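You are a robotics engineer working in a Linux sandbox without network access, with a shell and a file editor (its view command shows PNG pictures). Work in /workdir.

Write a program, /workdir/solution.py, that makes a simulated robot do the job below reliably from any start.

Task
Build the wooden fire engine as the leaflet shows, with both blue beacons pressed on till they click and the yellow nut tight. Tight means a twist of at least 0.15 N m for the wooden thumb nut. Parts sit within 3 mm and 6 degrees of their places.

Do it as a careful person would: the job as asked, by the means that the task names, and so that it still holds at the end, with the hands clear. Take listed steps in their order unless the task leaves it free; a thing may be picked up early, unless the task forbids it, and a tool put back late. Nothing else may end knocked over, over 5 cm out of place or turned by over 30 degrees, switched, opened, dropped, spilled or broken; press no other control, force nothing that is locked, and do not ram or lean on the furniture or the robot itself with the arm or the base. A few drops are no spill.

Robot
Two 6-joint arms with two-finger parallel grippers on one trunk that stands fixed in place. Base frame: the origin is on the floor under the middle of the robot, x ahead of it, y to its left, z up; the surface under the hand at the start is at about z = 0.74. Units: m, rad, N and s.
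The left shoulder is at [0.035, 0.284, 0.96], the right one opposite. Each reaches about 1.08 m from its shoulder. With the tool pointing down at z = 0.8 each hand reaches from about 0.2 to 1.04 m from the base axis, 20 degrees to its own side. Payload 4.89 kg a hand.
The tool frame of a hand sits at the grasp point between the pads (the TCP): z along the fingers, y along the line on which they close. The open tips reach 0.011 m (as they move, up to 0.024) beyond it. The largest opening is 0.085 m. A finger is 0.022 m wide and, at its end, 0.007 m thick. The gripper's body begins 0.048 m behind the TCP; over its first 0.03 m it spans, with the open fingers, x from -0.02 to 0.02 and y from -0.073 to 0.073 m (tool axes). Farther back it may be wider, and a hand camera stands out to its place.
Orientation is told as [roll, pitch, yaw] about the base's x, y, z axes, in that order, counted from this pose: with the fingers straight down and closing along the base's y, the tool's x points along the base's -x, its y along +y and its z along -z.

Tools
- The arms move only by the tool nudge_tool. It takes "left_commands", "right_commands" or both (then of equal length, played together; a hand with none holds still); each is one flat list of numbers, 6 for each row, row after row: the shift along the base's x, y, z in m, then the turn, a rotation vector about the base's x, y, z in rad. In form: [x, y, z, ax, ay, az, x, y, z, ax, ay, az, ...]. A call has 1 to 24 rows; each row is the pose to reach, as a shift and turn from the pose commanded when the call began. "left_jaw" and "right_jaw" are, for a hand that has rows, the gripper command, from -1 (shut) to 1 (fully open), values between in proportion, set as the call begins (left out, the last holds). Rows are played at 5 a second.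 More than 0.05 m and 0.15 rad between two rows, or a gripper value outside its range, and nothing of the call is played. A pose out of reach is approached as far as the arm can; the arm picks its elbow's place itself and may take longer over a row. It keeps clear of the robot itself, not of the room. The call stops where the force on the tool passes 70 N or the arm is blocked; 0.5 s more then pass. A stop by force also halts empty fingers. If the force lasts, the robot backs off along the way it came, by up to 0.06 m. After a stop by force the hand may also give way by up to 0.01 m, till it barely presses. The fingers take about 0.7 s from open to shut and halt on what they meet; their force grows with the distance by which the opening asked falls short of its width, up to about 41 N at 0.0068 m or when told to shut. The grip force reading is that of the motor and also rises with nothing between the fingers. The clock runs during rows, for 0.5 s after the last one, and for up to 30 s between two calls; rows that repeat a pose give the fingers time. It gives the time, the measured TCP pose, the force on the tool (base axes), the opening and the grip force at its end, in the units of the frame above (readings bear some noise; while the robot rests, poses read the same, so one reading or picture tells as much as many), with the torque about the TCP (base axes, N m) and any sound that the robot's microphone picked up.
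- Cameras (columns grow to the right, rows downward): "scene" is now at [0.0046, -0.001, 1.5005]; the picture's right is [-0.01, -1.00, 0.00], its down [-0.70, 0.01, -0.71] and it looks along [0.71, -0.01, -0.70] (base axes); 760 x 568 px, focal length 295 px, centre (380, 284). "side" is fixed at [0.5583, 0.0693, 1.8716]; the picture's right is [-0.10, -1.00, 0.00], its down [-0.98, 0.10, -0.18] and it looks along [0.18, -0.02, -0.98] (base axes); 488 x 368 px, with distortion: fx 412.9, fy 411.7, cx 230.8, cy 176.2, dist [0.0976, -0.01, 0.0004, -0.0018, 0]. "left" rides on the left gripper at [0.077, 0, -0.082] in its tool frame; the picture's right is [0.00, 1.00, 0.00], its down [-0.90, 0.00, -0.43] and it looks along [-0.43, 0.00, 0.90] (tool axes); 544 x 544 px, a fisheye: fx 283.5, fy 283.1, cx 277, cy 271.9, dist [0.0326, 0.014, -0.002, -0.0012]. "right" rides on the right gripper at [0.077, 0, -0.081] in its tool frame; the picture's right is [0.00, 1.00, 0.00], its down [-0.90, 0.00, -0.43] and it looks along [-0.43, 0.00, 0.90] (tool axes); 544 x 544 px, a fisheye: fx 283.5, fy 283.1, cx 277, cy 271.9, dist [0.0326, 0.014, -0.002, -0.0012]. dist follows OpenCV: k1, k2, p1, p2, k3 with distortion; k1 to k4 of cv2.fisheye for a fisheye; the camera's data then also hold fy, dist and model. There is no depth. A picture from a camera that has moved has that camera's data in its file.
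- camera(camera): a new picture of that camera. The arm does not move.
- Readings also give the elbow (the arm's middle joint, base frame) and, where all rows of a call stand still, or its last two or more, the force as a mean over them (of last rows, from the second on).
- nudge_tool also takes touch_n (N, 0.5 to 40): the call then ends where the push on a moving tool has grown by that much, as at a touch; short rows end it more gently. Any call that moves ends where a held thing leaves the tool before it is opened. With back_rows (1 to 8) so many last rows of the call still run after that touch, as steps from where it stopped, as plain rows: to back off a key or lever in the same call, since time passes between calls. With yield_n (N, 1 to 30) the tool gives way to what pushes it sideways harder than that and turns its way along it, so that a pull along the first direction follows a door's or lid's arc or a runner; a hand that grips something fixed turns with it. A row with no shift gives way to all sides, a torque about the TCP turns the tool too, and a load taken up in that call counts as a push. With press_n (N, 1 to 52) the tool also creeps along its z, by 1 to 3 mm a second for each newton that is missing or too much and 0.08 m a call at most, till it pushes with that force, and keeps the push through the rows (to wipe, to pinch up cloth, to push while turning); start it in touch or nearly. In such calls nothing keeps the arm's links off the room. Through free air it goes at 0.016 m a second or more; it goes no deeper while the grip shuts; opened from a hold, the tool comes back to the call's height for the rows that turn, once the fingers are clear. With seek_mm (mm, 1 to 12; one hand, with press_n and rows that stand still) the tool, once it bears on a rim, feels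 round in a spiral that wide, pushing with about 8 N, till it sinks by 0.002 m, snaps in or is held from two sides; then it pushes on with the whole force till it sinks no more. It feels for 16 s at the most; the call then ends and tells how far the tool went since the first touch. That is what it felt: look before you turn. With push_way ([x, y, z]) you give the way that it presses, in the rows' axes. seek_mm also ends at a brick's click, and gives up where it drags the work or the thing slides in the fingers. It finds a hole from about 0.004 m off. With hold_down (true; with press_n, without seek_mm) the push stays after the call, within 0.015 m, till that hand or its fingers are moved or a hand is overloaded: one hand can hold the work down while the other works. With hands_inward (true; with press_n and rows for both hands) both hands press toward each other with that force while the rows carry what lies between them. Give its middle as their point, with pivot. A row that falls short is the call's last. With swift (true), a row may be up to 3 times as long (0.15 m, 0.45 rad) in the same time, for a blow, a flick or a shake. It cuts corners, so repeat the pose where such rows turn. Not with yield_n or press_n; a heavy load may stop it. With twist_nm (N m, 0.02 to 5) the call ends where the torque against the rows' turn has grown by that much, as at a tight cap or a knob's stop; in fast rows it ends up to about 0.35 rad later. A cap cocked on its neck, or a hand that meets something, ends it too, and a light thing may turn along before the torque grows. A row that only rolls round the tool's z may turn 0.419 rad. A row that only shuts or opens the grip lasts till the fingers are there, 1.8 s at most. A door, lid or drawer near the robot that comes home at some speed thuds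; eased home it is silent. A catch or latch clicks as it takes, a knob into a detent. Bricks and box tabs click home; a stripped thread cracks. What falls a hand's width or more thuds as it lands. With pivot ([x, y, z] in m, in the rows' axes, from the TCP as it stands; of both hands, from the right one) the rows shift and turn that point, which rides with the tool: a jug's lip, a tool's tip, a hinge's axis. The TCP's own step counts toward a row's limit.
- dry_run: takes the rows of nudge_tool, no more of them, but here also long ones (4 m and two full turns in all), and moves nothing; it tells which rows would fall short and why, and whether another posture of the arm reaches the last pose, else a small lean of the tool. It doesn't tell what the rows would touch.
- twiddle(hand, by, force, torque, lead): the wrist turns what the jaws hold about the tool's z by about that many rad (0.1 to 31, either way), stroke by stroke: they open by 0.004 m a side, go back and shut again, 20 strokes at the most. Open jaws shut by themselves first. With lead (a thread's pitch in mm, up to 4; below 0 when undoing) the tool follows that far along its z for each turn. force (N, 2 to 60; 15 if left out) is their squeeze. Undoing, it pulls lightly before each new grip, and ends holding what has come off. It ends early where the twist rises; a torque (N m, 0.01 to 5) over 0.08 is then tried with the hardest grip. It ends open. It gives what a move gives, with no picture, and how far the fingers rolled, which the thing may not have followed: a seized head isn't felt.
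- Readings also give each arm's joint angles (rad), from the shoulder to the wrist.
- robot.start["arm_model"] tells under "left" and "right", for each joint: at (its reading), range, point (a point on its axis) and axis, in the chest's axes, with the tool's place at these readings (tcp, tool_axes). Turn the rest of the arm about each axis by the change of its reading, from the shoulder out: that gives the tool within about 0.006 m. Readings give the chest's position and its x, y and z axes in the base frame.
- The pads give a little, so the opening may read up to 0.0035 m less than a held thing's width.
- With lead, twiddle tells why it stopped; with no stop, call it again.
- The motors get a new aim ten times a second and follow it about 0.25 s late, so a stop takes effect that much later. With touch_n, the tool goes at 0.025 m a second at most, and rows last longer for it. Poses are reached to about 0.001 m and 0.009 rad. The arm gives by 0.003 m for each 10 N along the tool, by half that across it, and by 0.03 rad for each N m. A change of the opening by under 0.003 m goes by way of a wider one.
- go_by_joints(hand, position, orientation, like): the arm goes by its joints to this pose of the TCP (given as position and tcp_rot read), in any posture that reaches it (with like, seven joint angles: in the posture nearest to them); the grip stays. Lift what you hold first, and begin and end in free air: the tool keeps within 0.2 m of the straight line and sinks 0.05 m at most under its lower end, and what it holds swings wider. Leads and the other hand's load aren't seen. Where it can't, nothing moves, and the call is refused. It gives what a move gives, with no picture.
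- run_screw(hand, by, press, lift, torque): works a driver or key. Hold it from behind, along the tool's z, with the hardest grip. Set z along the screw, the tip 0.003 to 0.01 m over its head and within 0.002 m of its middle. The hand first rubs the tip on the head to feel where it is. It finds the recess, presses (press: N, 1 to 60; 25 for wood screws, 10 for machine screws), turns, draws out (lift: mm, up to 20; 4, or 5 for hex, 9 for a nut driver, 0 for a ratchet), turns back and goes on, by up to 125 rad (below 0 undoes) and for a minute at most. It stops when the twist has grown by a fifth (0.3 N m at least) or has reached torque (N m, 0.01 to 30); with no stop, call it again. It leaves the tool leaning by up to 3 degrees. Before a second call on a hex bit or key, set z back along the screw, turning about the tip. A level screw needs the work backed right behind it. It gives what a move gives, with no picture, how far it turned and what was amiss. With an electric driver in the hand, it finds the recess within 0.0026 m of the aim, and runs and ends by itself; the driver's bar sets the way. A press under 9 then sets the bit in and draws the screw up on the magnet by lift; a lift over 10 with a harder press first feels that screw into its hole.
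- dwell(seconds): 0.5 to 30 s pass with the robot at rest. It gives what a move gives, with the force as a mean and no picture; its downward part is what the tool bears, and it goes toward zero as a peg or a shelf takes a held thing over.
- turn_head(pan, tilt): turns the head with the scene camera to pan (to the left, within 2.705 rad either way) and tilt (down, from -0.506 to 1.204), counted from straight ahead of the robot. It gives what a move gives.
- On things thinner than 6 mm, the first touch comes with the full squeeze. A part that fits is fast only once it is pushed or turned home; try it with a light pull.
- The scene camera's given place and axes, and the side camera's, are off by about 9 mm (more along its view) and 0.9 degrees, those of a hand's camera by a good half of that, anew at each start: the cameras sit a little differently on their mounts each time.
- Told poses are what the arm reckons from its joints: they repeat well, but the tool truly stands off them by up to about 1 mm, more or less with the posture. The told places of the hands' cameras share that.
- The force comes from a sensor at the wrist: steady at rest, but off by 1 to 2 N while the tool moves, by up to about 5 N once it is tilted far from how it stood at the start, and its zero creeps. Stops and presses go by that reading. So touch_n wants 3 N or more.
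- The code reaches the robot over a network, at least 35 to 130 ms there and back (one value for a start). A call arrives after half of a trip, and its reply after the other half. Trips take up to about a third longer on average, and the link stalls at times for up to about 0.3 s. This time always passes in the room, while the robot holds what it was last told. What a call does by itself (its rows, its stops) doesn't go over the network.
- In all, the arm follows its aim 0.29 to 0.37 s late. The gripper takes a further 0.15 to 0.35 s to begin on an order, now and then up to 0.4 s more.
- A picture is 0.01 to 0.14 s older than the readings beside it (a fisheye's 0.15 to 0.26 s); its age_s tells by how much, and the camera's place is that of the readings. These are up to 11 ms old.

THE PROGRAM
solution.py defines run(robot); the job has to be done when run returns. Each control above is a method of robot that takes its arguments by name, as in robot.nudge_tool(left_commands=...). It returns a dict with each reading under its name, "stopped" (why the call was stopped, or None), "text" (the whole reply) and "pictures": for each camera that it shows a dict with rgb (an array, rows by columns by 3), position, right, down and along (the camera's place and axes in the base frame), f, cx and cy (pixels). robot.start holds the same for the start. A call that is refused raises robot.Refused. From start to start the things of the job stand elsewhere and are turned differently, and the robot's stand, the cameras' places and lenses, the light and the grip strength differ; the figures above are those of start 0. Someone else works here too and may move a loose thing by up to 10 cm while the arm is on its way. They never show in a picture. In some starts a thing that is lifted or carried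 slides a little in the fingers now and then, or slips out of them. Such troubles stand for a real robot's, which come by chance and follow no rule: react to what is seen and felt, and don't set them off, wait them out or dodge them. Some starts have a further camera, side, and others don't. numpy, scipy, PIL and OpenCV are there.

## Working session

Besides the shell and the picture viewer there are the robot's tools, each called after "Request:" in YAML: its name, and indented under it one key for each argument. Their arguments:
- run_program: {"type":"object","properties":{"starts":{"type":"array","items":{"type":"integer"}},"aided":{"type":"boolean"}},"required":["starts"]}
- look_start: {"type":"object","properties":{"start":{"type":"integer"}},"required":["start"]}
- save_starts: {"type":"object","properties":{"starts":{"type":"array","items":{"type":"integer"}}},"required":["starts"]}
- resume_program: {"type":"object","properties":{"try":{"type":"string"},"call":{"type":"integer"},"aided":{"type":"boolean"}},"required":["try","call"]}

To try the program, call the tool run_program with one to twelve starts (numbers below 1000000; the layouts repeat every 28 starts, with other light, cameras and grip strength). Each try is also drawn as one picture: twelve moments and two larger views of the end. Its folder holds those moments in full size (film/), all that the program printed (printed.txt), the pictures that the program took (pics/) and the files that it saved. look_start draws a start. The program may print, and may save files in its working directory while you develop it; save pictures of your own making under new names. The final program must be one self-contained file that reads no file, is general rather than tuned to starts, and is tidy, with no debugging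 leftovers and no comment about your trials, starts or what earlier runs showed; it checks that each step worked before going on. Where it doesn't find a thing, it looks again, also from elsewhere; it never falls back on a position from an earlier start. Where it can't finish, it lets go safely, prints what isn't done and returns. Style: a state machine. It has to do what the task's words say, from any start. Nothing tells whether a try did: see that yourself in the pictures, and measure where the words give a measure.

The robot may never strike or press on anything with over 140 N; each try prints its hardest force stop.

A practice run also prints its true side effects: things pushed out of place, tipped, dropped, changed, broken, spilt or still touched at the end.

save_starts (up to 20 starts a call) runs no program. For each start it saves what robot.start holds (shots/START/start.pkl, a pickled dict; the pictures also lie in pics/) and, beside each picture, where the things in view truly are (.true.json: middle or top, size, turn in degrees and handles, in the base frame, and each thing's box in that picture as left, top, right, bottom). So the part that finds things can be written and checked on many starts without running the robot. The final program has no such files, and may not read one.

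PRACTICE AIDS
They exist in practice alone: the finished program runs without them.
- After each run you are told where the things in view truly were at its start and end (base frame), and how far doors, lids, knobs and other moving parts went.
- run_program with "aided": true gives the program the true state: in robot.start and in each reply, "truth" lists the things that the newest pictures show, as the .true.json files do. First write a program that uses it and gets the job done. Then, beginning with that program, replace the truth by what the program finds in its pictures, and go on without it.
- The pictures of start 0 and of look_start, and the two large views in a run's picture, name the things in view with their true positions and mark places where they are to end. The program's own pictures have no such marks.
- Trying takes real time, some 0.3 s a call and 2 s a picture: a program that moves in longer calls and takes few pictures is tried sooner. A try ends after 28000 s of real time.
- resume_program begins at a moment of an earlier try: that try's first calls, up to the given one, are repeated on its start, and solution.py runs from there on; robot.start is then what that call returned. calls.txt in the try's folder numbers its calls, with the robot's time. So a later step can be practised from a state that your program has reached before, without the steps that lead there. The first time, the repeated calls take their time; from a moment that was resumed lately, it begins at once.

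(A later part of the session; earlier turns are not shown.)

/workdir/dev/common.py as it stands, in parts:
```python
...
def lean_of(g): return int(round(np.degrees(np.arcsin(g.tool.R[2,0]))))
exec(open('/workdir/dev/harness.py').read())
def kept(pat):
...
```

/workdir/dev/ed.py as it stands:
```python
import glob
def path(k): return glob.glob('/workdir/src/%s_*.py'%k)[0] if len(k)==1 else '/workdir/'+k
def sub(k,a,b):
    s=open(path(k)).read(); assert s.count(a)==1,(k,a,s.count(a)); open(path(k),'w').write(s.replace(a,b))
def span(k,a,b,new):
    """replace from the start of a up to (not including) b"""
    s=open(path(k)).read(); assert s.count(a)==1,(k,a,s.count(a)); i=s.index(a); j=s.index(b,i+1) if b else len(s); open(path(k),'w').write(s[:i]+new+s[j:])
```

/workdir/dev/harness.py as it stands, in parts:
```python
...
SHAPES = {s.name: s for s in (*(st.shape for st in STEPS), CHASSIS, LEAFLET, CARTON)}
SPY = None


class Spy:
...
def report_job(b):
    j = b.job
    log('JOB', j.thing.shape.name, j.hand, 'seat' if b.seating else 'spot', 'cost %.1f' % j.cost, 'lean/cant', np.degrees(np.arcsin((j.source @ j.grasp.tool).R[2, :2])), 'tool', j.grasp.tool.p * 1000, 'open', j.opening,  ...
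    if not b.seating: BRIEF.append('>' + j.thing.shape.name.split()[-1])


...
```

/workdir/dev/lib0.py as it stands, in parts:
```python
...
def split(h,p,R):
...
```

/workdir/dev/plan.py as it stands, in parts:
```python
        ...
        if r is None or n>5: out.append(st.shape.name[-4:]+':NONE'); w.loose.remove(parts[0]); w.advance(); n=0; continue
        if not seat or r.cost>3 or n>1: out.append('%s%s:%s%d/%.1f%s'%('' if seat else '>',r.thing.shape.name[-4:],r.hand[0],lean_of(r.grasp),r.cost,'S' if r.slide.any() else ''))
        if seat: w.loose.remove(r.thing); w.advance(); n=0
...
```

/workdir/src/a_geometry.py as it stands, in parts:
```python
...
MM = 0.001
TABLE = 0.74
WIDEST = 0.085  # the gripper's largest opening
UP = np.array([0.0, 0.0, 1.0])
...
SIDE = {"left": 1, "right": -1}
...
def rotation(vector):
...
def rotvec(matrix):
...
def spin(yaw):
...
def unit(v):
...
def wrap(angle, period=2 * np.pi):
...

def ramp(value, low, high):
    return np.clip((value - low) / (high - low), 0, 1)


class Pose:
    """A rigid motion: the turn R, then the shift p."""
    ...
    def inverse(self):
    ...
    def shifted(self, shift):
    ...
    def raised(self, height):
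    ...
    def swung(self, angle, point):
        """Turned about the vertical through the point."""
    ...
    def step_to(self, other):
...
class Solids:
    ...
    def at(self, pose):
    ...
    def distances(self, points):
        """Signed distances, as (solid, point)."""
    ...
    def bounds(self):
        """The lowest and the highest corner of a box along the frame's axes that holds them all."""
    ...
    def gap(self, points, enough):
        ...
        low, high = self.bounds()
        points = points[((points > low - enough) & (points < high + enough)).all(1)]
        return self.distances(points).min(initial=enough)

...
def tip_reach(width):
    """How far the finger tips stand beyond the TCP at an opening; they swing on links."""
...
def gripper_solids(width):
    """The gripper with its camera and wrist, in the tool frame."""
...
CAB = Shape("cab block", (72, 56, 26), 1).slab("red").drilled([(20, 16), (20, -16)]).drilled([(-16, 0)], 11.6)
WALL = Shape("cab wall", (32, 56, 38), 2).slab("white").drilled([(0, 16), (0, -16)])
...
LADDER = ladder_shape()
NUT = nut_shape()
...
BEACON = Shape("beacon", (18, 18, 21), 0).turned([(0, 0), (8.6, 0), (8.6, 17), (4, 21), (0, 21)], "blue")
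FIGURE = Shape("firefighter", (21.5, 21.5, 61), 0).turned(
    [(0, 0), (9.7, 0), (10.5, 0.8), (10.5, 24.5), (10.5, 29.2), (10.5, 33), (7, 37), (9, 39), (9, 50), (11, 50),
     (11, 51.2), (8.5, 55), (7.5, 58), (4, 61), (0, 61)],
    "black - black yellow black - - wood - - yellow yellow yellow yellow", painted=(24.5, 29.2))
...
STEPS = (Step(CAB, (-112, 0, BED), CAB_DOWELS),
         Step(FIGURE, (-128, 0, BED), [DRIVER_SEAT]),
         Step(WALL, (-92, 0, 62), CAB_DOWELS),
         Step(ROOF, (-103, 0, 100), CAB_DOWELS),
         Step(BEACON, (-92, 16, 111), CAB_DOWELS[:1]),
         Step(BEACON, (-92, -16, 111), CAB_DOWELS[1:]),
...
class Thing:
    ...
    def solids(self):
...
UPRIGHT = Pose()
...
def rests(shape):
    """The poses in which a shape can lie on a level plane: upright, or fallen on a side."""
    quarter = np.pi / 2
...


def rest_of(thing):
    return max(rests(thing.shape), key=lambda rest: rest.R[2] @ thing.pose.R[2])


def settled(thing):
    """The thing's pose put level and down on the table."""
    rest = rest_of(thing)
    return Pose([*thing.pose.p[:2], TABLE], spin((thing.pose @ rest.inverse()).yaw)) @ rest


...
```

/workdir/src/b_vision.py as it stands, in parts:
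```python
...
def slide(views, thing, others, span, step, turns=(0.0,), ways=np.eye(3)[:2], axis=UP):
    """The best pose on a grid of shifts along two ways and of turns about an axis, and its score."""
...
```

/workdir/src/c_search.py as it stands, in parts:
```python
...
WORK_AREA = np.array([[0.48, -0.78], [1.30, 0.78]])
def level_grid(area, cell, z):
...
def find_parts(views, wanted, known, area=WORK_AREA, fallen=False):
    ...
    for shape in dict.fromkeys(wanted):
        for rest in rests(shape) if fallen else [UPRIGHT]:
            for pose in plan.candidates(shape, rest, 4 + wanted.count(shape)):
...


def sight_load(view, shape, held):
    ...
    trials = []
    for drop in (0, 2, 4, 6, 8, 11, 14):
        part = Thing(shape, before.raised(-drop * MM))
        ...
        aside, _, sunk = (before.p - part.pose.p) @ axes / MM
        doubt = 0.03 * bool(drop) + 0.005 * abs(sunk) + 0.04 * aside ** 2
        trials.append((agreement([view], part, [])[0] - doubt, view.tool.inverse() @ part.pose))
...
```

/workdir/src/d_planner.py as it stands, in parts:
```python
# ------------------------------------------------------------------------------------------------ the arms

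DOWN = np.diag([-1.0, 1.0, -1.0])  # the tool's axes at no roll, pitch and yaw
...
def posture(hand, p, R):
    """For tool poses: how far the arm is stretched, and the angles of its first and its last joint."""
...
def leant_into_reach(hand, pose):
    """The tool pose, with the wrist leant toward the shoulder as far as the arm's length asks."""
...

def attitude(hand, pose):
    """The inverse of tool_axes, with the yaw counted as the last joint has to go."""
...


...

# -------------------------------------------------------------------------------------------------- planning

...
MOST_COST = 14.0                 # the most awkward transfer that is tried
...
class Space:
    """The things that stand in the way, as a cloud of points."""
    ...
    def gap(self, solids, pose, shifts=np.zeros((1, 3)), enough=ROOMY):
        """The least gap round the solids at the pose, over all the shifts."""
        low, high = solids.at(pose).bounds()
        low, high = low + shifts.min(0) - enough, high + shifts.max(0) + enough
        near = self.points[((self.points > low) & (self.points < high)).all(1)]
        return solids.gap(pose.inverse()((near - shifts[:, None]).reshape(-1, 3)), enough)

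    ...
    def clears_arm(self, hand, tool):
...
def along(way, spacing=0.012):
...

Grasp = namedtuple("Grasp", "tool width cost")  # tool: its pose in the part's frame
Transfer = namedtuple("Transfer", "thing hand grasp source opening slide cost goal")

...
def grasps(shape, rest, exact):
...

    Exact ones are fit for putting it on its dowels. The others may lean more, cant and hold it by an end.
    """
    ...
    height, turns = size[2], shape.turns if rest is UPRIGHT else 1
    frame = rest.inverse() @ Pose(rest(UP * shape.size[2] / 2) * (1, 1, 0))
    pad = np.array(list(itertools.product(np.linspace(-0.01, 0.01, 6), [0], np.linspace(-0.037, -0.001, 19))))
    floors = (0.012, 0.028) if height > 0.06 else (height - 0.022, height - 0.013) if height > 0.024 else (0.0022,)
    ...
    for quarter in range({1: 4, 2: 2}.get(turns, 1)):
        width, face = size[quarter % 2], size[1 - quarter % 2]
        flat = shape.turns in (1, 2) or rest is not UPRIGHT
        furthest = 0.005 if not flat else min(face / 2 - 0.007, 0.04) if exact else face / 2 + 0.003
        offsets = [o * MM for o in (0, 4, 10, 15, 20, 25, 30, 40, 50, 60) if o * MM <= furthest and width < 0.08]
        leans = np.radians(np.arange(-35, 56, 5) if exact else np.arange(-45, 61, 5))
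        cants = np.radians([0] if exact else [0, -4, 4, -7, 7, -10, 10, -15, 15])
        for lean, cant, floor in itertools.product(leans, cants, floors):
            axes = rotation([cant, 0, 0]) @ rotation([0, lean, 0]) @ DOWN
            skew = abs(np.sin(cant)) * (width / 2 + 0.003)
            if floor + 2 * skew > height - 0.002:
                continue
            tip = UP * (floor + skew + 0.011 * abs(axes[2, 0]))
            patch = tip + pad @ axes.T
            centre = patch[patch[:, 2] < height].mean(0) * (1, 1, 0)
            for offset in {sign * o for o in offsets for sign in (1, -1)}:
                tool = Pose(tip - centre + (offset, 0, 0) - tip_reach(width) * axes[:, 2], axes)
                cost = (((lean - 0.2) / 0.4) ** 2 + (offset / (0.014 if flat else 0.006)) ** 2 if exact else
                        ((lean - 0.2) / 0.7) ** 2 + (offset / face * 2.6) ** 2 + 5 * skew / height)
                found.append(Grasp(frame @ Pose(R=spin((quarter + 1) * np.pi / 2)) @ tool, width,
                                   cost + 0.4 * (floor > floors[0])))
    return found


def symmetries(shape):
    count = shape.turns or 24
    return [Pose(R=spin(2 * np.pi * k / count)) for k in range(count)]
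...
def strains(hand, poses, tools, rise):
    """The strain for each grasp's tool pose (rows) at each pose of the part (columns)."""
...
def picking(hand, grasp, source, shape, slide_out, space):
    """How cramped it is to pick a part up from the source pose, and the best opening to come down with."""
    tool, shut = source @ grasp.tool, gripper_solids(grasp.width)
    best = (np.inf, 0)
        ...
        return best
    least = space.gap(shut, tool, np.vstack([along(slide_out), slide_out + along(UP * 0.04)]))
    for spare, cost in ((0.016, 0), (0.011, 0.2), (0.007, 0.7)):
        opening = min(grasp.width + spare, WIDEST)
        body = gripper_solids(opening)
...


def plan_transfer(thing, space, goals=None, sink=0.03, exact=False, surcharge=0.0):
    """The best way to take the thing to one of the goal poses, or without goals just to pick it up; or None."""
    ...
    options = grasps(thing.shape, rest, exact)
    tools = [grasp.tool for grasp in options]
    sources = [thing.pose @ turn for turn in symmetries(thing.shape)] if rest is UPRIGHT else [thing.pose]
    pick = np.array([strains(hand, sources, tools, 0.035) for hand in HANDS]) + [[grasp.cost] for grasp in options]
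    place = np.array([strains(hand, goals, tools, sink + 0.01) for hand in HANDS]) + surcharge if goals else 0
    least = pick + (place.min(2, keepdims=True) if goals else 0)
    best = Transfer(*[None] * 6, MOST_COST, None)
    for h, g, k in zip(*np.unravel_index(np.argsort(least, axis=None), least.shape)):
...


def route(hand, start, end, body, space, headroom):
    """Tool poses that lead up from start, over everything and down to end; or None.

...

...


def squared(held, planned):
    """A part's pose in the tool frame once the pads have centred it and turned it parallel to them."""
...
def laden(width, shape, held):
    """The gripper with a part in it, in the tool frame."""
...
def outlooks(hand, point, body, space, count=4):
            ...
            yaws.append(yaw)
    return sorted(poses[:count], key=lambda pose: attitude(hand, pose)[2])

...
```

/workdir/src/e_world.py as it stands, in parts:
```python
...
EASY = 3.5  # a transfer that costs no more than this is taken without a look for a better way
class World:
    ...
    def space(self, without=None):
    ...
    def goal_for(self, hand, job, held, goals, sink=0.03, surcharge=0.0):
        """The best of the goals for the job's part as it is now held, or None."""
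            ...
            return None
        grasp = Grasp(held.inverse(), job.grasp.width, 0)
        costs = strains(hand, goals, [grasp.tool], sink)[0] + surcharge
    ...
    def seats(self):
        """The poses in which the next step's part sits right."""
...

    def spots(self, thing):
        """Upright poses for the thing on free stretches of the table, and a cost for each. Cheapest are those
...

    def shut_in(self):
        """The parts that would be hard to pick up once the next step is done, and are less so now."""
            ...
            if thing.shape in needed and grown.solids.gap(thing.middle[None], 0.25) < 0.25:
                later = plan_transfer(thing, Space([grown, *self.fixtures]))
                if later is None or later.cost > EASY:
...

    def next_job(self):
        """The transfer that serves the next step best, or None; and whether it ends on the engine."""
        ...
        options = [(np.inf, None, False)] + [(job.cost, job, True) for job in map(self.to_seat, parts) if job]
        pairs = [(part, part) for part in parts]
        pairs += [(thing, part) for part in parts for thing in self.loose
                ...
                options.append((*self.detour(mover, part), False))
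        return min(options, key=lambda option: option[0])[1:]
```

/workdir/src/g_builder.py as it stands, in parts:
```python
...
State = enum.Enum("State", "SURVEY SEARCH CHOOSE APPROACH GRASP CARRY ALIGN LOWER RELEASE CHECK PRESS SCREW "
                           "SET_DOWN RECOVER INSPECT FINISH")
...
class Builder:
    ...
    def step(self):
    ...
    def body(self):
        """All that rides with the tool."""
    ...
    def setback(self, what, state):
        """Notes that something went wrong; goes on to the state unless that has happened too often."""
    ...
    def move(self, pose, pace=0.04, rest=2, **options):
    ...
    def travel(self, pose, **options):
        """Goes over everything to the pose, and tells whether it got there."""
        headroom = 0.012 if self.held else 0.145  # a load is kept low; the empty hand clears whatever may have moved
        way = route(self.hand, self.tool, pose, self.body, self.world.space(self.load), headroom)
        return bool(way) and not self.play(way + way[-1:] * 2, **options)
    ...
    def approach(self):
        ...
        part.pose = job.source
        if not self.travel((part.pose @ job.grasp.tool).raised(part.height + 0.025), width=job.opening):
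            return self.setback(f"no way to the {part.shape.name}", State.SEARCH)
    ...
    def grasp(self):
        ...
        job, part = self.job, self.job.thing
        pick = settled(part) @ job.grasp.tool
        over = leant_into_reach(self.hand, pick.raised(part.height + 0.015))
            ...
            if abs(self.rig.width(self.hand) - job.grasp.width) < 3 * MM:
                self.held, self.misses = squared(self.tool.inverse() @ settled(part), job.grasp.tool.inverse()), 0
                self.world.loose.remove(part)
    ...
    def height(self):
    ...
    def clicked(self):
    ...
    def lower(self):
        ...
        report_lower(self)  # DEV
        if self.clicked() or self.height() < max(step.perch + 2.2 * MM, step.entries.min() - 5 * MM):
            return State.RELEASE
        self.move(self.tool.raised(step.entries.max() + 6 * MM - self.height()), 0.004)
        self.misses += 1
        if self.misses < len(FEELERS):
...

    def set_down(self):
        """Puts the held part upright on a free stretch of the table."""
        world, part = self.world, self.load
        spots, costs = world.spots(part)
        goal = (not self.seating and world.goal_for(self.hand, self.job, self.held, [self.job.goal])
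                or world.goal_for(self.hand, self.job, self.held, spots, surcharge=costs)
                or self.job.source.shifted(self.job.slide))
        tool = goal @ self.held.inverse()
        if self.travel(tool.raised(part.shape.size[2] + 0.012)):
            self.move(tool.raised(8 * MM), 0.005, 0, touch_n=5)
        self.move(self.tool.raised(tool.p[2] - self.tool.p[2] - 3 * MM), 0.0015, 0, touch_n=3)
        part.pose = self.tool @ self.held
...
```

```bash
cd /workdir/dev; export OMP_NUM_THREADS=1; cp -r ../src ../old/src_021; python - <<'E'
from ed import *
span('d','def attitude(hand, pose):','# ------------------------------------------------------------------------------------------------'+'-- planning','''def heading(hand, pose):
    """The tool's yaw, counted as the last joint has to go."""
    axis = np.cross(-UP, pose.R[:, 2])
    tilt = unit(axis) * np.arctan2(np.linalg.norm(axis), -pose.R[2, 2])
    _, first, last = posture(hand, pose.p, pose.R)
    near = SIDE[hand] * (last - first)
    return near + wrap(Pose(R=rotation(-tilt) @ pose.R @ DOWN).yaw - near)


def between(hand, start, end, pace=0.04, turn_pace=0.13):
    """Tool poses on the straight way from start (left out) to end. They keep within the last joint's range, and a
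    load that is level at both ends stays so."""
    a, b = (np.r_[pose.p, rotvec(spin(-heading(hand, pose)) @ pose.R @ DOWN), heading(hand, pose)]
            for pose in (start, end))
    shift, lean, turn = map(np.linalg.norm, np.split(b - a, [3, 6]))
    rows = np.linspace(a, b, int(max(shift / pace, (lean + turn) / turn_pace)) + 2)[1:]
    return [Pose(row[:3], spin(row[6]) @ rotation(row[3:6]) @ DOWN) for row in rows]


''')
sub('d','attitude(hand, pose)[2])','heading(hand, pose))')
span('d','def route(','def squared(','''def lowered(poses, ends, free):
    """The way through the poses, let down as far as it stays free. It keeps the heights of its ends."""
    floors = []
    for pose in poses:
        while pose.p[2] > min(ends) + 0.01 and free(pose.raised(-0.01)):
            pose = pose.raised(-0.01)
        floors.append(pose.p[2])
    floors = np.r_[ends[0], floors, ends[1]]
    apart = np.abs(np.subtract.outer(np.arange(len(poses)) + 1, np.arange(len(floors))))
    heights = (floors - 0.025 * np.maximum(apart - 1, 0)).max(1)
    return [pose.raised(z - pose.p[2]) for pose, z in zip(poses, heights)]


def route(hand, start, end, body, space, loaded):
    """Tool poses that lead up from start, over everything and down to end; or None.

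    body is what rides with the tool. A load goes slowly and low, so that a fall does little harm; the empty hand
    goes high enough to clear whatever may have been moved. Where turning on the spot is cramped, the way bends
    toward the robot.
    """
    def free(pose):
        pose = leant_into_reach(hand, pose)
        return (body.at(pose).bounds()[0][2] > TABLE + (0.042 if loaded else 0.145)
                and space.gap(body, pose, enough=0.012) >= 0.012 and space.clears_arm(hand, pose))

    def through(stops, *paces):
        return [pose for a, b in zip(stops, stops[1:]) for pose in between(hand, a, b, *paces)]

    for rise, pull in sorted(itertools.product(np.arange(0, 0.32, 0.02), (0, 0.06, 0.14)), key=sum):
        z = min(start.p[2], end.p[2]) + rise
        tops = [pose.raised(max(z - pose.p[2], 0)) for pose in (start, end)]
        stops = [tops[0], *(top.shifted([-pull, 0, 0]) for top in tops if pull), tops[1]]
        poses = [tops[0], *through(stops, 0.022, 0.08)]
        if all(map(free, poses)):
            stops = lowered(poses, (start.p[2], end.p[2]), free) if loaded else stops
            poses = through([start, *stops]) + through([stops[-1], end], 0.02)
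            return through([start, *(leant_into_reach(hand, pose) for pose in poses)])
    return None


''')
sub('g','''        headroom = 0.012 if self.held else 0.145  # a load is kept low; the empty hand clears whatever may have moved
''','')
sub('g','self.world.space(self.load), headroom)','self.world.space(self.load), bool(self.held))')

# twisted grasps
sub('d','''Grasp = namedtuple("Grasp", "tool width cost")  # tool: its pose in the part's frame
''','''# tool: its pose in the part's frame, with the fingers shut to width. start and span: the same as it comes down,
# before the pads turn the part.
Grasp = namedtuple("Grasp", "tool width start span cost")
''')
sub('d','''The others may lean more, cant and hold it by an end.''','''The others may lean more, cant, hold it by an end, or come
    down askew and turn it as they shut.''')
sub('d','''        cants = np.radians([0] if exact else [0, -4, 4, -7, 7, -10, 10, -15, 15])
        for lean, cant, floor in itertools.product(leans, cants, floors):
''','''        cants = np.radians([0] if exact else [0, -4, 4, -7, 7, -14, 14])
        for lean, cant, floor in itertools.product(leans, cants, floors):
''')
span('d','''            patch = tip + pad''','''    return found


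def symm''','''            patch = tip + pad @ axes.T
            patch = patch[patch[:, 2] < height] * (1, 1, 0)
            twists = np.radians([0] if exact or cant or not turns else [0, -12, 12, -24, 24])
            for offset, twist in itertools.product({sign * o for o in offsets for sign in (1, -1)}, twists):
                middle = np.array([offset, 0, 0])
                tool = Pose(tip - patch.mean(0) + middle - tip_reach(width) * axes[:, 2], axes)
                span = (width + (np.ptp(patch[:, 0]) + 2 * MM) * abs(np.sin(twist))) / np.cos(twist)
                cost = (((lean - 0.2) / 0.4) ** 2 + (offset / (0.014 if flat else 0.006)) ** 2 if exact else
                        ((lean - 0.2) / 0.7) ** 2 + (offset / face * 2.6) ** 2 + 5 * skew / height + 4 * abs(twist))
                if span < WIDEST - 7 * MM:
                    found.append(Grasp(side @ tool, width, side @ tool.swung(twist, middle), span,
                                       cost + 0.4 * (floor > floors[0])))
''')
sub('d','''        width, face = size[quarter % 2], size[1 - quarter % 2]
''','''        side = frame @ Pose(R=spin((quarter + 1) * np.pi / 2))
        width, face = size[quarter % 2], size[1 - quarter % 2]
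''')
sub('d',' if o * MM <= furthest and width < 0.08]',' if o * MM <= furthest]')
sub('d','tool, shut = source @ grasp.tool, gripper_solids(grasp.width)','tool, shut = source @ grasp.start, gripper_solids(grasp.width)')
sub('d','''    least = space.gap(shut, tool, np.vstack([along(slide_out), slide_out + along(UP * 0.04)]))
''','''    way = np.vstack([along(slide_out), slide_out + along(UP * 0.04)])
    least = space.gap(laden(grasp.width, shape, grasp.tool.inverse()) if grasp.span > grasp.width else shut, tool, way)
''')
sub('d','opening = min(grasp.width + spare, WIDEST)','opening = min(grasp.span + spare, WIDEST)')
sub('d','''    tools = [grasp.tool for grasp in options]
''','''    starts, tools = [grasp.start for grasp in options], [grasp.tool for grasp in options]
''')
sub('d','strains(hand, sources, tools, 0.035)','strains(hand, sources, starts, 0.035)')
sub('e','grasp = Grasp(held.inverse(), job.grasp.width, 0)','grasp = job.grasp._replace(tool=held.inverse())')
sub('g','(part.pose @ job.grasp.tool).raised','(part.pose @ job.grasp.start).raised')
sub('g','pick = settled(part) @ job.grasp.tool','pick, planned = settled(part) @ job.grasp.start, job.grasp.tool.inverse()')
sub('g','squared(self.tool.inverse() @ settled(part), job.grasp.tool.inverse()), 0','squared(self.tool.inverse() @ pick @ planned, planned), 0')

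# rests
span('a','''    """The poses in which a shape can lie''','def rest_of','''    """The poses in which a shape can lie on a level plane: upright, fallen on a side, and last upside down."""
    quarter = np.pi / 2
    falls = [(0, quarter, 0), (quarter, 0, 0), (0, -quarter, 0)][:{1: 3, 2: 2}.get(shape.turns, 1)]
    fallen = [Pose(R=rotation(fall)) for fall in (*falls, (np.pi, 0, 0))]
    return [UPRIGHT] + [pose.shifted(-pose(UP * shape.size[2] / 2) + UP * (np.abs(pose.R[2]) @ shape.size) / 2)
                        for pose in fallen if np.abs(pose.R[2]) @ shape.size < 4 * shape.size[2]]


''')
sub('a','''    return Pose([*thing.pose.p[:2], TABLE], spin((thing.pose @ rest.inverse()).yaw)) @ rest''','''    foot = thing.pose @ rest.inverse()
    return Pose([*foot.p[:2], TABLE], spin(foot.yaw)) @ rest''')
sub('d','''    frame = rest.inverse() @ Pose(rest(UP * shape.size[2] / 2) * (1, 1, 0))
''','')
sub('d','side = frame @ Pose','side = rest.inverse() @ Pose')
sub('c','for rest in rests(shape) if fallen','for rest in rests(shape)[:-1] if fallen')
span('e','    def spots(self','    def shut_in','''    def spots(self, thing, rest=UPRIGHT):
        """Poses for the thing on free stretches of the table, and a cost for each. Cheapest are those between the
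        robot and the engine, which both hands reach with ease."""
        grid = level_grid(WORK_AREA, 0.02, TABLE).reshape(-1, 3)
        inside = np.array([cv2.pointPolygonTest(self.table, tuple(point[:2] / MM), True) * MM for point in grid])
        grid = grid[inside > (np.abs(rest.R[:2]) @ thing.shape.size).max() / 2 - 0.01]
        handy = self.engine.pose.p * (1, 0.5, 1) - (0.16, 0, 0)
        taken = cKDTree(self.space(thing).points[::3, :2])
        rim = rest(thing.shape.edges[::len(thing.shape.edges) // 24, :3])
        count = 8 if thing.shape.turns in (1, 2) else 12
        poses, costs = [], []
        for R in (spin(self.engine.pose.yaw + 2 * np.pi * k / count) for k in range(count)):
            room = taken.query((grid[:, None] + rim @ R.T)[..., :2], distance_upper_bound=0.08)[0].min(1)
            cost = 3 * ramp(room, 0.075, 0.018) + np.linalg.norm(grid - handy, axis=1) / 0.25
            cost[room < 0.018] = np.inf
            for _ in range(5):
                if cost.min(initial=np.inf) < np.inf:
                    place = grid[cost.argmin()]
                    poses.append(Pose(place, R) @ rest)
                    costs.append(cost.min())
                    cost[np.linalg.norm(grid - place, axis=1) < 0.08] = np.inf
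        return poses, np.array(costs) - min(costs, default=0)

    def to_seat(self, thing):
        return plan_transfer(thing, self.space(thing), self.seats(), STEPS[self.built].entries.max(), exact=True)

    def to_spot(self, thing):
        poses, costs = self.spots(thing)
        return plan_transfer(thing, self.space(thing), poses, surcharge=costs)

    def detour(self, mover, part, rest=UPRIGHT):
        """A transfer that leaves the mover in that rest on a free spot, after which the part gets to its seat; and
        before it the cost of that way."""
        home, best, last = mover.pose, (np.inf, None), mover is part and rest is UPRIGHT
        poses, costs = self.spots(mover, rest)
        for _ in range(3 if mover is part else 1):
            job = plan_transfer(mover, self.space(mover), poses, surcharge=costs)
            if job is None:
                break
            mover.pose = job.goal
            onward = self.to_seat(part)
            further = onward.cost if onward else np.inf if last else self.detour(part, part)[0] + 1
            mover.pose = home
            own = job.cost - costs[poses.index(job.goal)]
            best = min(best, (max(own, further) + 1, job), key=lambda option: option[0])
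            if further < max(own, EASY - 1):
                break
            costs += [np.array_equal(pose.p, job.goal.p) + 2 * np.array_equal(pose.R, job.goal.R) for pose in poses]
        return best

''')
span('e','''        pairs = [(part, part) for''','''        return min(options''','''        detours = [(part, part, UPRIGHT) for part in parts]
        detours += [(part, part, rest) for part in parts for rest in rests(part.shape)[1:-1]
                    if rest_of(part) is not UPRIGHT]
        detours += [(thing, part, rest_of(thing)) for part in parts for thing in self.loose
                    if thing is not part and Space([thing]).gap(part.shape.solids, part.pose, enough=0.05) < 0.05]
        for detour in detours:
            if min(option[0] for option in options) > EASY:
                options.append((*self.detour(*detour), False))
''')
sub('dev/harness.py',"'open', j.opening,","'twist %.0f' % np.degrees(np.linalg.norm(j.grasp.tool.step_to(j.grasp.start)[3:])), 'open %.3f' % j.opening,")
sub('dev/plan.py',"'S' if r.slide.any() else ''","('S' if r.slide.any() else '')+('T%.0f'%np.degrees(np.linalg.norm(r.grasp.tool.step_to(r.grasp.start)[3:])) if r.grasp.span>r.grasp.width else '')")
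E
(python plan.py $(seq 0 13) > p1.txt &  python plan.py $(seq 14 27) > p2.txt; wait); cat p1.txt p2.txt; cd ..; ./mk
```

```text
Still running in the background as job /tmp/bash_jobs.1000/22b9074a4d9d (pid 23696)./workdir/src/a_geometry.py:189: RuntimeWarning: invalid value encountered in sqrt
  return np.sqrt(0.05715 ** 2 - (width / 2 - 0.0054) ** 2) - 0.0325
/workdir/src/a_geometry.py:189: RuntimeWarning: invalid value encountered in sqrt
  return np.sqrt(0.05715 ** 2 - (width / 2 - 0.0054) ** 2) - 0.0325
```

```bash
cd /workdir/dev; export OMP_NUM_THREADS=1; kill -- -$(cat /tmp/bash_jobs.1000/22b9074a4d9d/pid); cat p1.txt p2.txt; python - <<'E'
from ed import *
sub('d','if floor + 2 * skew > height - 0.002:','if floor + 2 * skew > height - 0.003 or width > WIDEST:')
E
timeout 500 python -m cProfile -o prof.out plan.py 11 2; python -c "
import pstats; pstats.Stats('/workdir/dev/prof.out').sort_stats('cumtime').print_stats(28)" | cut -c1-140 | tail -32
```

```text
0 71s >wall:l40/1.2 wall:l10/0.1 >dder:r40/2.0S dder:r10/0.0
1 19s >roof:r20/0.7S roof:r35/1.8
2 34s >dder:r50/3.6T24 dder:r10/0.0
3 14s 
4 36s >rest:l20/0.1 rest:l10/0.2 >ring:r-20/3.5 ring:l15/0.1
5 36s >dder:r30/0.8 dder:r10/0.0
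6 46s >lock:l35/1.1 lock:r40/2.9 >hter:l30/0.5 hter:r10/0.5
7 56s >nut:l-15/2.9T24 rest:l10/0.2
8 33s tank:r40/3.3 >rest:r35/0.4 rest:l10/0.1
9 35s >dder:r35/2.8T24 dder:r25/0.6
10 25s lock:l5/3.2
11 94s >lock:r10/0.5 lock:r40/2.9 >roof:l-5/0.2 roof:r20/0.3 >acon:l45/2.5 acon:r10/0.3
12 18s 
13 187s >nut:l15/2.0 wall:l10/0.1 acon:l10/3.6 >oard:r25/5.7 cker:r10/0.1 >dder:r20/1.4 dder:r10/0.0
14 65s >lock:l-15/1.0 lock:l35/2.6 >wall:l-25/0.9 wall:r15/0.1 >rest:r5/1.8S rest:r10/0.1 >ring:r30/3.4 ring:r10/0.1
15 34s 
16 24s >roof:l35/1.4T12 roof:l10/0.2
17 63s >dder:r10/0.9S dder:r10/0.0
18 18s >rest:l10/0.1 rest:r15/0.2
19 17s 
20 34s >wall:l45/1.2 wall:r10/0.1
21 28s 
22 21s 
23 22s 
24 19s 
25 27s >lock:l45/3.2T12 lock:l15/0.4
26 21s 
27 42s >dder:l15/0.9S dder:l10/0.0 >nut:l50/2.1T12 nut:l15/0.2
11 94s >lock:r10/0.5 lock:r40/2.9 >roof:l-5/0.2 roof:r20/0.3 >acon:l45/2.5 acon:r10/0.3
2 36s >dder:r50/3.6T24 dder:r10/0.0

   ncalls  tottime  percall  cumtime  percall filename:lineno(function)
    386/1    0.013    0.000  131.603  131.603 {built-in method builtins.exec}
        1    0.001    0.001  131.603  131.603 plan.py:1(<module>)
       34    0.002    0.000  130.444    3.837 /workdir/src/e_world.py:195(next_job)
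      250    0.932    0.004  129.863    0.519 /workdir/src/d_planner.py:224(plan_transfer)
   122015   19.498    0.000  101.112    0.001 /workdir/src/d_planner.py:91(gap)
    78132    0.507    0.000   91.556    0.001 /workdir/src/d_planner.py:207(picking)
       34    0.018    0.001   83.887    2.467 /workdir/src/e_world.py:183(shut_in)
   130235    6.402    0.000   56.763    0.000 /workdir/src/a_geometry.py:148(gap)
   130235   26.413    0.000   42.837    0.000 /workdir/src/a_geometry.py:134(distances)
  2069422   33.422    0.000   33.422    0.000 {method 'reduce' of 'numpy.ufunc' objects}
       44    0.002    0.000   33.355    0.758 /workdir/src/e_world.py:156(to_seat)
   262281    0.177    0.000   22.284    0.000 {method 'all' of 'numpy.ndarray' objects}
     4202    0.108    0.000   19.432    0.005 /workdir/src/d_planner.py:181(best_goal)
        4    0.004    0.001   15.702    3.925 /workdir/src/e_world.py:163(detour)
      600    0.224    0.000   12.349    0.021 /workdir/src/d_planner.py:174(strains)
   130235   10.606    0.000   10.690    0.000 /workdir/src/a_geometry.py:129(local)
      600    0.243    0.000    8.968    0.015 /workdir/src/d_planner.py:167(strain)
     1800    1.362    0.001    8.495    0.005 /workdir/src/d_planner.py:22(posture)
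    11591    2.499    0.000    6.882    0.001 /workdir/src/d_planner.py:12(wrist_axes)
   408756    0.257    0.000    5.865    0.000 {method 'sum' of 'numpy.ndarray' objects}
   273121    3.234    0.000    5.676    0.000 /workdir/src/a_geometry.py:142(bounds)
     1200    0.179    0.000    5.578    0.005 /workdir/src/d_planner.py:39(in_reach)
     9791    0.647    0.000    5.456    0.001 /workdir/src/d_planner.py:102(clears_arm)
       26    1.295    0.050    4.940    0.190 /workdir/src/d_planner.py:117(grasps)
     9791    0.201    0.000    3.871    0.000 /workdir/src/d_planner.py:31(arm_line)

bash: kill: (-23696) - No such process
```

```bash
cd /workdir/dev; export OMP_NUM_THREADS=1; python - <<'E'
from ed import *
sub('d','exact=False, surcharge=0.0):','exact=False, surcharge=0.0, most=MOST_COST):')
sub('d','Transfer(*[None] * 6, MOST_COST, None)','Transfer(*[None] * 6, most, None)')
span('e','''                later = plan_transfer(thing, Space([grown''','''    def next_job''','''                now, later = Space([self.engine, *self.fixtures]), Space([grown, *self.fixtures])
                job = not plan_transfer(thing, later, most=EASY) and plan_transfer(thing, now)
                if job and not plan_transfer(thing, later, most=job.cost + 0.5):
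                    yield thing

''')
sub('a','''def ramp(value''','''def boxed(points, low, high):
    """Those of the points that lie between two corners."""
    for axis in (1, 0, 2):
        points = points.compress((points[:, axis] > low[axis]) & (points[:, axis] < high[axis]), 0)
    return points


def ramp(value''')
sub('a','''        points = points[((points > low - enough) & (points < high + enough)).all(1)]
        return self.distances(points).min(initial=enough)''','''        return self.distances(boxed(points, low - enough, high + enough)).min(initial=enough)''')
sub('d','''        low, high = low + shifts.min(0) - enough, high + shifts.max(0) + enough
        near = self.points[((self.points > low) & (self.points < high)).all(1)]
''','''        near = boxed(self.points, low + shifts.min(0) - enough, high + shifts.max(0) + enough)
''')
sub('dev/harness.py',"SPY = None\n","SPY = None\nGrasp.__new__.__defaults__ = (None, None)\n")
# nut upside down
sub('c','for drop in (0, 2, 4, 6, 8, 11, 14)','for drop in (0, -2, 2, 4, 6, 8, 11, 14)')
span('g','''        if self.clicked() or self.height() < max(''','''        self.misses += 1''','''        upside_down = step.shape is NUT and self.height() < step.perch - 3.5 * MM  # then its thread doesn't catch
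        seated = self.height() < (step.perch + 1.5 * MM if step.perch else step.entries.min() - 5 * MM)
        if self.clicked() or (seated and not upside_down):
            return State.RELEASE
        self.move(self.tool.raised(step.entries.max() + 6 * MM - self.height()), 0.004)
        if upside_down:
            self.held = self.held @ rests(NUT)[-1]
            return self.setback("the nut is upside down", State.SET_DOWN)
''')
E
python - <<'E'
from common import *
for s in STEPS: print(s.shape.name, s.entries*1000)
for s in (NUT,BEACON,FIGURE,WALL,CAB,LADDER): print(s.name,[r.p*1000 for r in rests(s)], s.solids.at(rests(s)[1]).bounds())
E
cat hand.py
```

```text
cab block [85. 85.]
firefighter [26.]
cab wall [59. 59.]
cab roof [21. 21.]
beacon [10.]
beacon [10.]
water tank [72. 22.]
locker [83. 22.]
deck board [47. 36.]
ladder rest [26.]
turntable ring [37.]
ladder [23. 12.]
nut [11.]
hose reel [30.]
firefighter [14.]
nut [array([0., 0., 0.]), array([-8.,  0., 14.]), array([ 0.,  0., 16.])] (array([-0.01, -0.02,  0.  ]), array([0.01, 0.02, 0.03]))
beacon [array([0., 0., 0.]), array([-10.5,   0. ,   9. ]), array([ 0.,  0., 21.])] (array([-0.01, -0.01,  0.  ]), array([0.01, 0.01, 0.02]))
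firefighter [array([0., 0., 0.]), array([-30.5 ,   0.  ,  10.75]), array([ 0.,  0., 61.])] (array([-0.03, -0.01, -0.  ]), array([0.03, 0.01, 0.02]))
cab wall [array([0., 0., 0.]), array([-19.,   0.,  16.]), array([ 0., 19., 28.]), array([ 0.,  0., 38.])] (array([-0.02, -0.03,  0.  ]), array([0.02, 0.03, 0.03]))
cab block [array([0., 0., 0.]), array([-13.,   0.,  36.]), array([ 0., 13., 28.]), array([13.,  0., 36.]), array([ 0.,  0., 26.])] (array([-0.01, -0.03,  0.  ]), array([0.01, 0.03, 0.07]))
ladder [array([0., 0., 0.]), array([ 0.,  6., 19.]), array([ 0.,  0., 12.])] (array([-0.07, -0.01, -0.  ]), array([0.07, 0.01, 0.04]))
from common import *
import re
rng=np.random.default_rng(0); R={}
for run in sys.argv[1:]:
  for d in sorted(glob.glob('runs/'+run+'*')):
    L=open(d+'/log.txt').read(); seen=Counter()
    for f,v,t,o in kept(d[5:]+'/views/*lookout'):
        n=int(os.path.basename(f).split('_')[0]); seen[t.shape]+=1
        if seen[t.shape]>2: continue
        b=undump(d+'/at/%d.pkl'%(n-1)); v.fingers=View(dict(f=1,fy=1,cx=1,cy=1,dist=0,rgb=v.rgb),v.hand,v.tool,b.rig.width(v.hand),v.mounts).fingers
        m=re.search(r'#%d camera.*\n.*\n  truly \[([^]]*)\].*tilt (\d+)'%n,L); tz=float(m.group(1).split()[2]) if m else 0
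        h=sight_load(v,t.shape,b.held); P0=v.tool@b.held; P=v.tool@h; e=P0.step_to(P)*1000
        if abs(tz)>1.5 or abs(e[2])>1: print(f,'true z',tz,'tilt',m and m.group(2),'est',e[:3],'tilt %.1f'%np.degrees(P.tilt))
        for k in range(2):
            dz=rng.uniform(2,7); c=v.tool(UP*.012); T=Pose(c,rotation(v.tool.R[:,1]*np.radians(rng.uniform(-2,2))))@Pose(-c)
            Q=v.tool@sight_load(v,t.shape,v.tool.inverse()@(T@P).raised(dz*MM)); e=P.step_to(Q)
            R.setdefault(t.shape.name,[]).append((np.linalg.norm(e[:2])*1000,abs(e[2])*1000,np.degrees(np.linalg.norm(e[3:]))))
for k,r in R.items(): print(k,len(r),'median',np.median(r,0),'max',np.max(r,0))
```

```bash
cd /workdir/dev; export OMP_NUM_THREADS=1; python - <<'E'
from ed import *
span('g','''    def set_down(self):''','''            self.move(tool.raised(8''','''    def set_down(self):
        """Puts the held part on a free stretch of the table, or else back where it came from."""
        world, job, part = self.world, self.job, self.load
        part.pose = self.tool @ self.held
        spots, costs = world.spots(part, rest_of(part))
        goal = (not self.seating and world.goal_for(self.hand, job, self.held, [job.goal])
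                or world.goal_for(self.hand, job, self.held, spots, surcharge=costs))
        tool = goal @ self.held.inverse() if goal else (job.source @ job.grasp.start).shifted(job.slide)
        part.pose = tool @ self.held
        if self.travel(tool.raised(part.height + 0.012)):
''')
E
cd ..; ls runs/021_start142/at | sort -n | sed -n '/^39/p' | head; ./mk 021_start142 391; cd dev; python hand.py 021 2>&1 | tail -30
```

```text
390.pkl
391.pkl
393.pkl
398.pkl
021_start142/views/175_lookout_beacon.pkl true z -0.3 tilt 1 est [-0.05 -0.09  1.24] tilt 0.2
021_start142/views/204_lookout_beacon.pkl true z 0.5 tilt 1 est [ 0.03 -0.14  1.43] tilt 0.3
021_start145/views/085_lookout_firefighter.pkl true z -0.3 tilt 0 est [-0.27 -0.02  1.58] tilt 0.3
021_start145/views/225_lookout_beacon.pkl true z 0.7 tilt 1 est [ 0.02 -0.15  1.41] tilt 0.3
021_start145/views/484_lookout_nut.pkl true z 1.7 tilt 179 est [0.09 0.17 2.97] tilt 0.2
021_start149/views/142_lookout_roof.pkl true z -2.4 tilt 2 est [ 0.29  0.09 -2.3 ] tilt 0.6
021_start149/views/196_lookout_beacon.pkl true z 0.5 tilt 0 est [ 0.11 -0.15  1.14] tilt 0.2
021_start151/views/727_lookout_firefighter.pkl true z 0.3 tilt 0 est [ 0.12 -0.02  1.16] tilt 0.4
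021_start153/views/126_lookout_wall.pkl true z -4.8 tilt 1 est [-0.34 -0.08 -4.19] tilt 1.0
021_start153/views/648_lookout_reel.pkl true z 0.1 tilt 1 est [ 0.17 -0.05  1.53] tilt 0.3
021_start154/views/170_lookout_wall.pkl true z -3.8 tilt 1 est [ 0.24  0.14 -3.85] tilt 0.3
021_start154/views/477_lookout_ladder.pkl true z -3.8 tilt 1 est [ 0.18 -0.11 -1.98] tilt 0.3
021_start154/views/704_lookout_firefighter.pkl true z 0.2 tilt 1 est [-0.24 -0.06  1.4 ] tilt 0.4
021_start155/views/187_lookout_roof.pkl true z -1.6 tilt 3 est [-0.22 -0.07 -3.95] tilt 0.5
021_start155/views/217_lookout_beacon.pkl true z 0.7 tilt 0 est [ 0.19 -0.22  2.02] tilt 0.1
021_start156/views/621_lookout_reel.pkl true z -0.3 tilt 1 est [0.22 0.05 1.11] tilt 0.9
021_start157/views/631_lookout_firefighter.pkl true z -0.2 tilt 0 est [-0.2  -0.15  1.03] tilt 0.2
cab block 18 median [0.34 0.43 0.74] max [0.74 0.94 1.56]
firefighter 28 median [0.92 0.62 1.14] max [1.38 3.81 1.92]
cab wall 18 median [0.44 0.29 0.61] max [1.01 0.7  1.28]
cab roof 18 median [0.23 0.38 0.71] max [0.82 4.57 1.93]
beacon 34 median [0.31 0.23 1.03] max [0.82 2.44 1.92]
water tank 16 median [0.35 0.26 0.39] max [0.95 0.54 1.71]
locker 16 median [0.22 0.29 0.41] max [0.66 0.7  1.02]
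deck board 16 median [0.11 0.29 0.23] max [0.26 0.69 0.64]
ladder rest 16 median [0.21 0.25 0.83] max [0.57 1.03 1.72]
turntable ring 16 median [0.22 0.28 0.66] max [0.41 0.63 1.65]
ladder 12 median [0.35 0.6  0.5 ] max [0.42 1.29 0.98]
nut 12 median [0.26 0.46 1.04] max [0.55 2.97 1.88]
hose reel 10 median [0.31 0.09 0.69] max [0.56 0.29 1.74]
```

```bash
cd /workdir/dev; export OMP_NUM_THREADS=1; python - <<'E'
from ed import *
sub('c','0.005 * abs(sunk)','max(0.005 * sunk, -0.06 * sunk)')
E
python hand.py 021 2>&1 | grep views; cd ..; ./mk 021_start142 391
```

```text
021_start145/views/484_lookout_nut.pkl true z 1.7 tilt 179 est [1.76 0.18 0.04] tilt 0.1
021_start149/views/142_lookout_roof.pkl true z -2.4 tilt 2 est [ 0.29  0.09 -2.3 ] tilt 0.6
021_start153/views/126_lookout_wall.pkl true z -4.8 tilt 1 est [-0.34 -0.08 -4.19] tilt 1.0
021_start154/views/170_lookout_wall.pkl true z -3.8 tilt 1 est [ 0.24  0.14 -3.85] tilt 0.3
021_start154/views/477_lookout_ladder.pkl true z -3.8 tilt 1 est [ 0.18 -0.11 -1.98] tilt 0.3
021_start155/views/187_lookout_roof.pkl true z -1.6 tilt 3 est [-0.22 -0.07 -3.95] tilt 0.5
```

Request:
resume_program:
  try: "021_start142"
  call: 391
  aided: true

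```text
start 142: the program ran to its end; ended at 1507 s after 327 calls; force stops 0; side effects: none; picture: runs/023_start142/film.png
truly, at the start (base frame, m): fire engine chassis middle [0.865, -0.119, 0.808], turned -90.0 degrees; cab block middle [0.898, 0.098, 0.753], turned -48.0 degrees; cab wall middle [0.737, -0.057, 0.759], turned 167.0 degrees; cab roof middle [0.838, 0.249, 0.745], turned 93.0 degrees; firefighter figure middle [0.732, 0.099, 0.77], turned 45.0 degrees; firefighter figure middle [0.655, 0.003, 0.77], turned 18.0 degrees; water tank block middle [0.709, -0.181, 0.758], turned -58.0 degrees; locker block middle [0.978, -0.25, 0.758], turned 73.0 degrees; deck board middle [0.882, -0.391, 0.745], turned -123.0 degrees; ladder rest middle [0.653, 0.115, 0.747], turned -13.0 degrees; turntable ring middle [0.692, -0.263, 0.747], turned 94.0 degrees; toy ladder middle [0.969, -0.115, 0.746], turned 114.0 degrees; hose reel middle [0.69, -0.486, 0.753], turned -164.0 degrees; blue beacon middle [0.991, 0.211, 0.75], turned 29.0 degrees; blue beacon middle [0.976, 0.099, 0.75], turned 46.0 degrees; wooden thumb nut middle [0.795, 0.327, 0.748], turned -19.0 degrees
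truly, at the end (base frame, m): fire engine chassis middle [0.867, -0.116, 0.808], turned -91.0 degrees; cab block middle [0.868, -0.009, 0.789], turned -90.0 degrees; cab wall middle [0.868, -0.028, 0.821], turned 89.0 degrees; cab roof middle [0.868, -0.018, 0.845], turned -91.0 degrees; firefighter figure middle [0.866, -0.251, 0.792], turned -1.0 degrees; firefighter figure middle [0.868, 0.007, 0.806], turned 18.0 degrees; water tank block middle [0.867, -0.091, 0.794], turned -92.0 degrees; locker block middle [0.867, -0.159, 0.794], turned 90.0 degrees; deck board middle [0.867, -0.125, 0.817], turned -90.0 degrees; ladder rest middle [0.868, -0.073, 0.829], turned -91.0 degrees; turntable ring middle [0.866, -0.178, 0.829], turned 94.0 degrees; toy ladder middle [0.867, -0.126, 0.842], turned 89.0 degrees; hose reel middle [0.865, -0.216, 0.789], turned -159.0 degrees; blue beacon middle [0.884, -0.029, 0.862], turned 14.0 degrees; blue beacon middle [0.852, -0.028, 0.862], turned 75.0 degrees; wooden thumb nut middle [0.866, -0.178, 0.856], turned -52.0 degrees
step 12: APPROACH failed: AttributeError("'numpy.float64' object has no attribute 'p'")
step 13: the nut doesn't come tight
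The fire engine is built.
>ladder 12:0 13:7 T-0.03 T-0.00 T0.00 T-0.01 T0.01 T-0.03 T0.01 T0.22 T0.29 14:-0 15:1 VERDICT mm,tilt,yaw [2. 0. 1.] unseen 0 cpu 19
```

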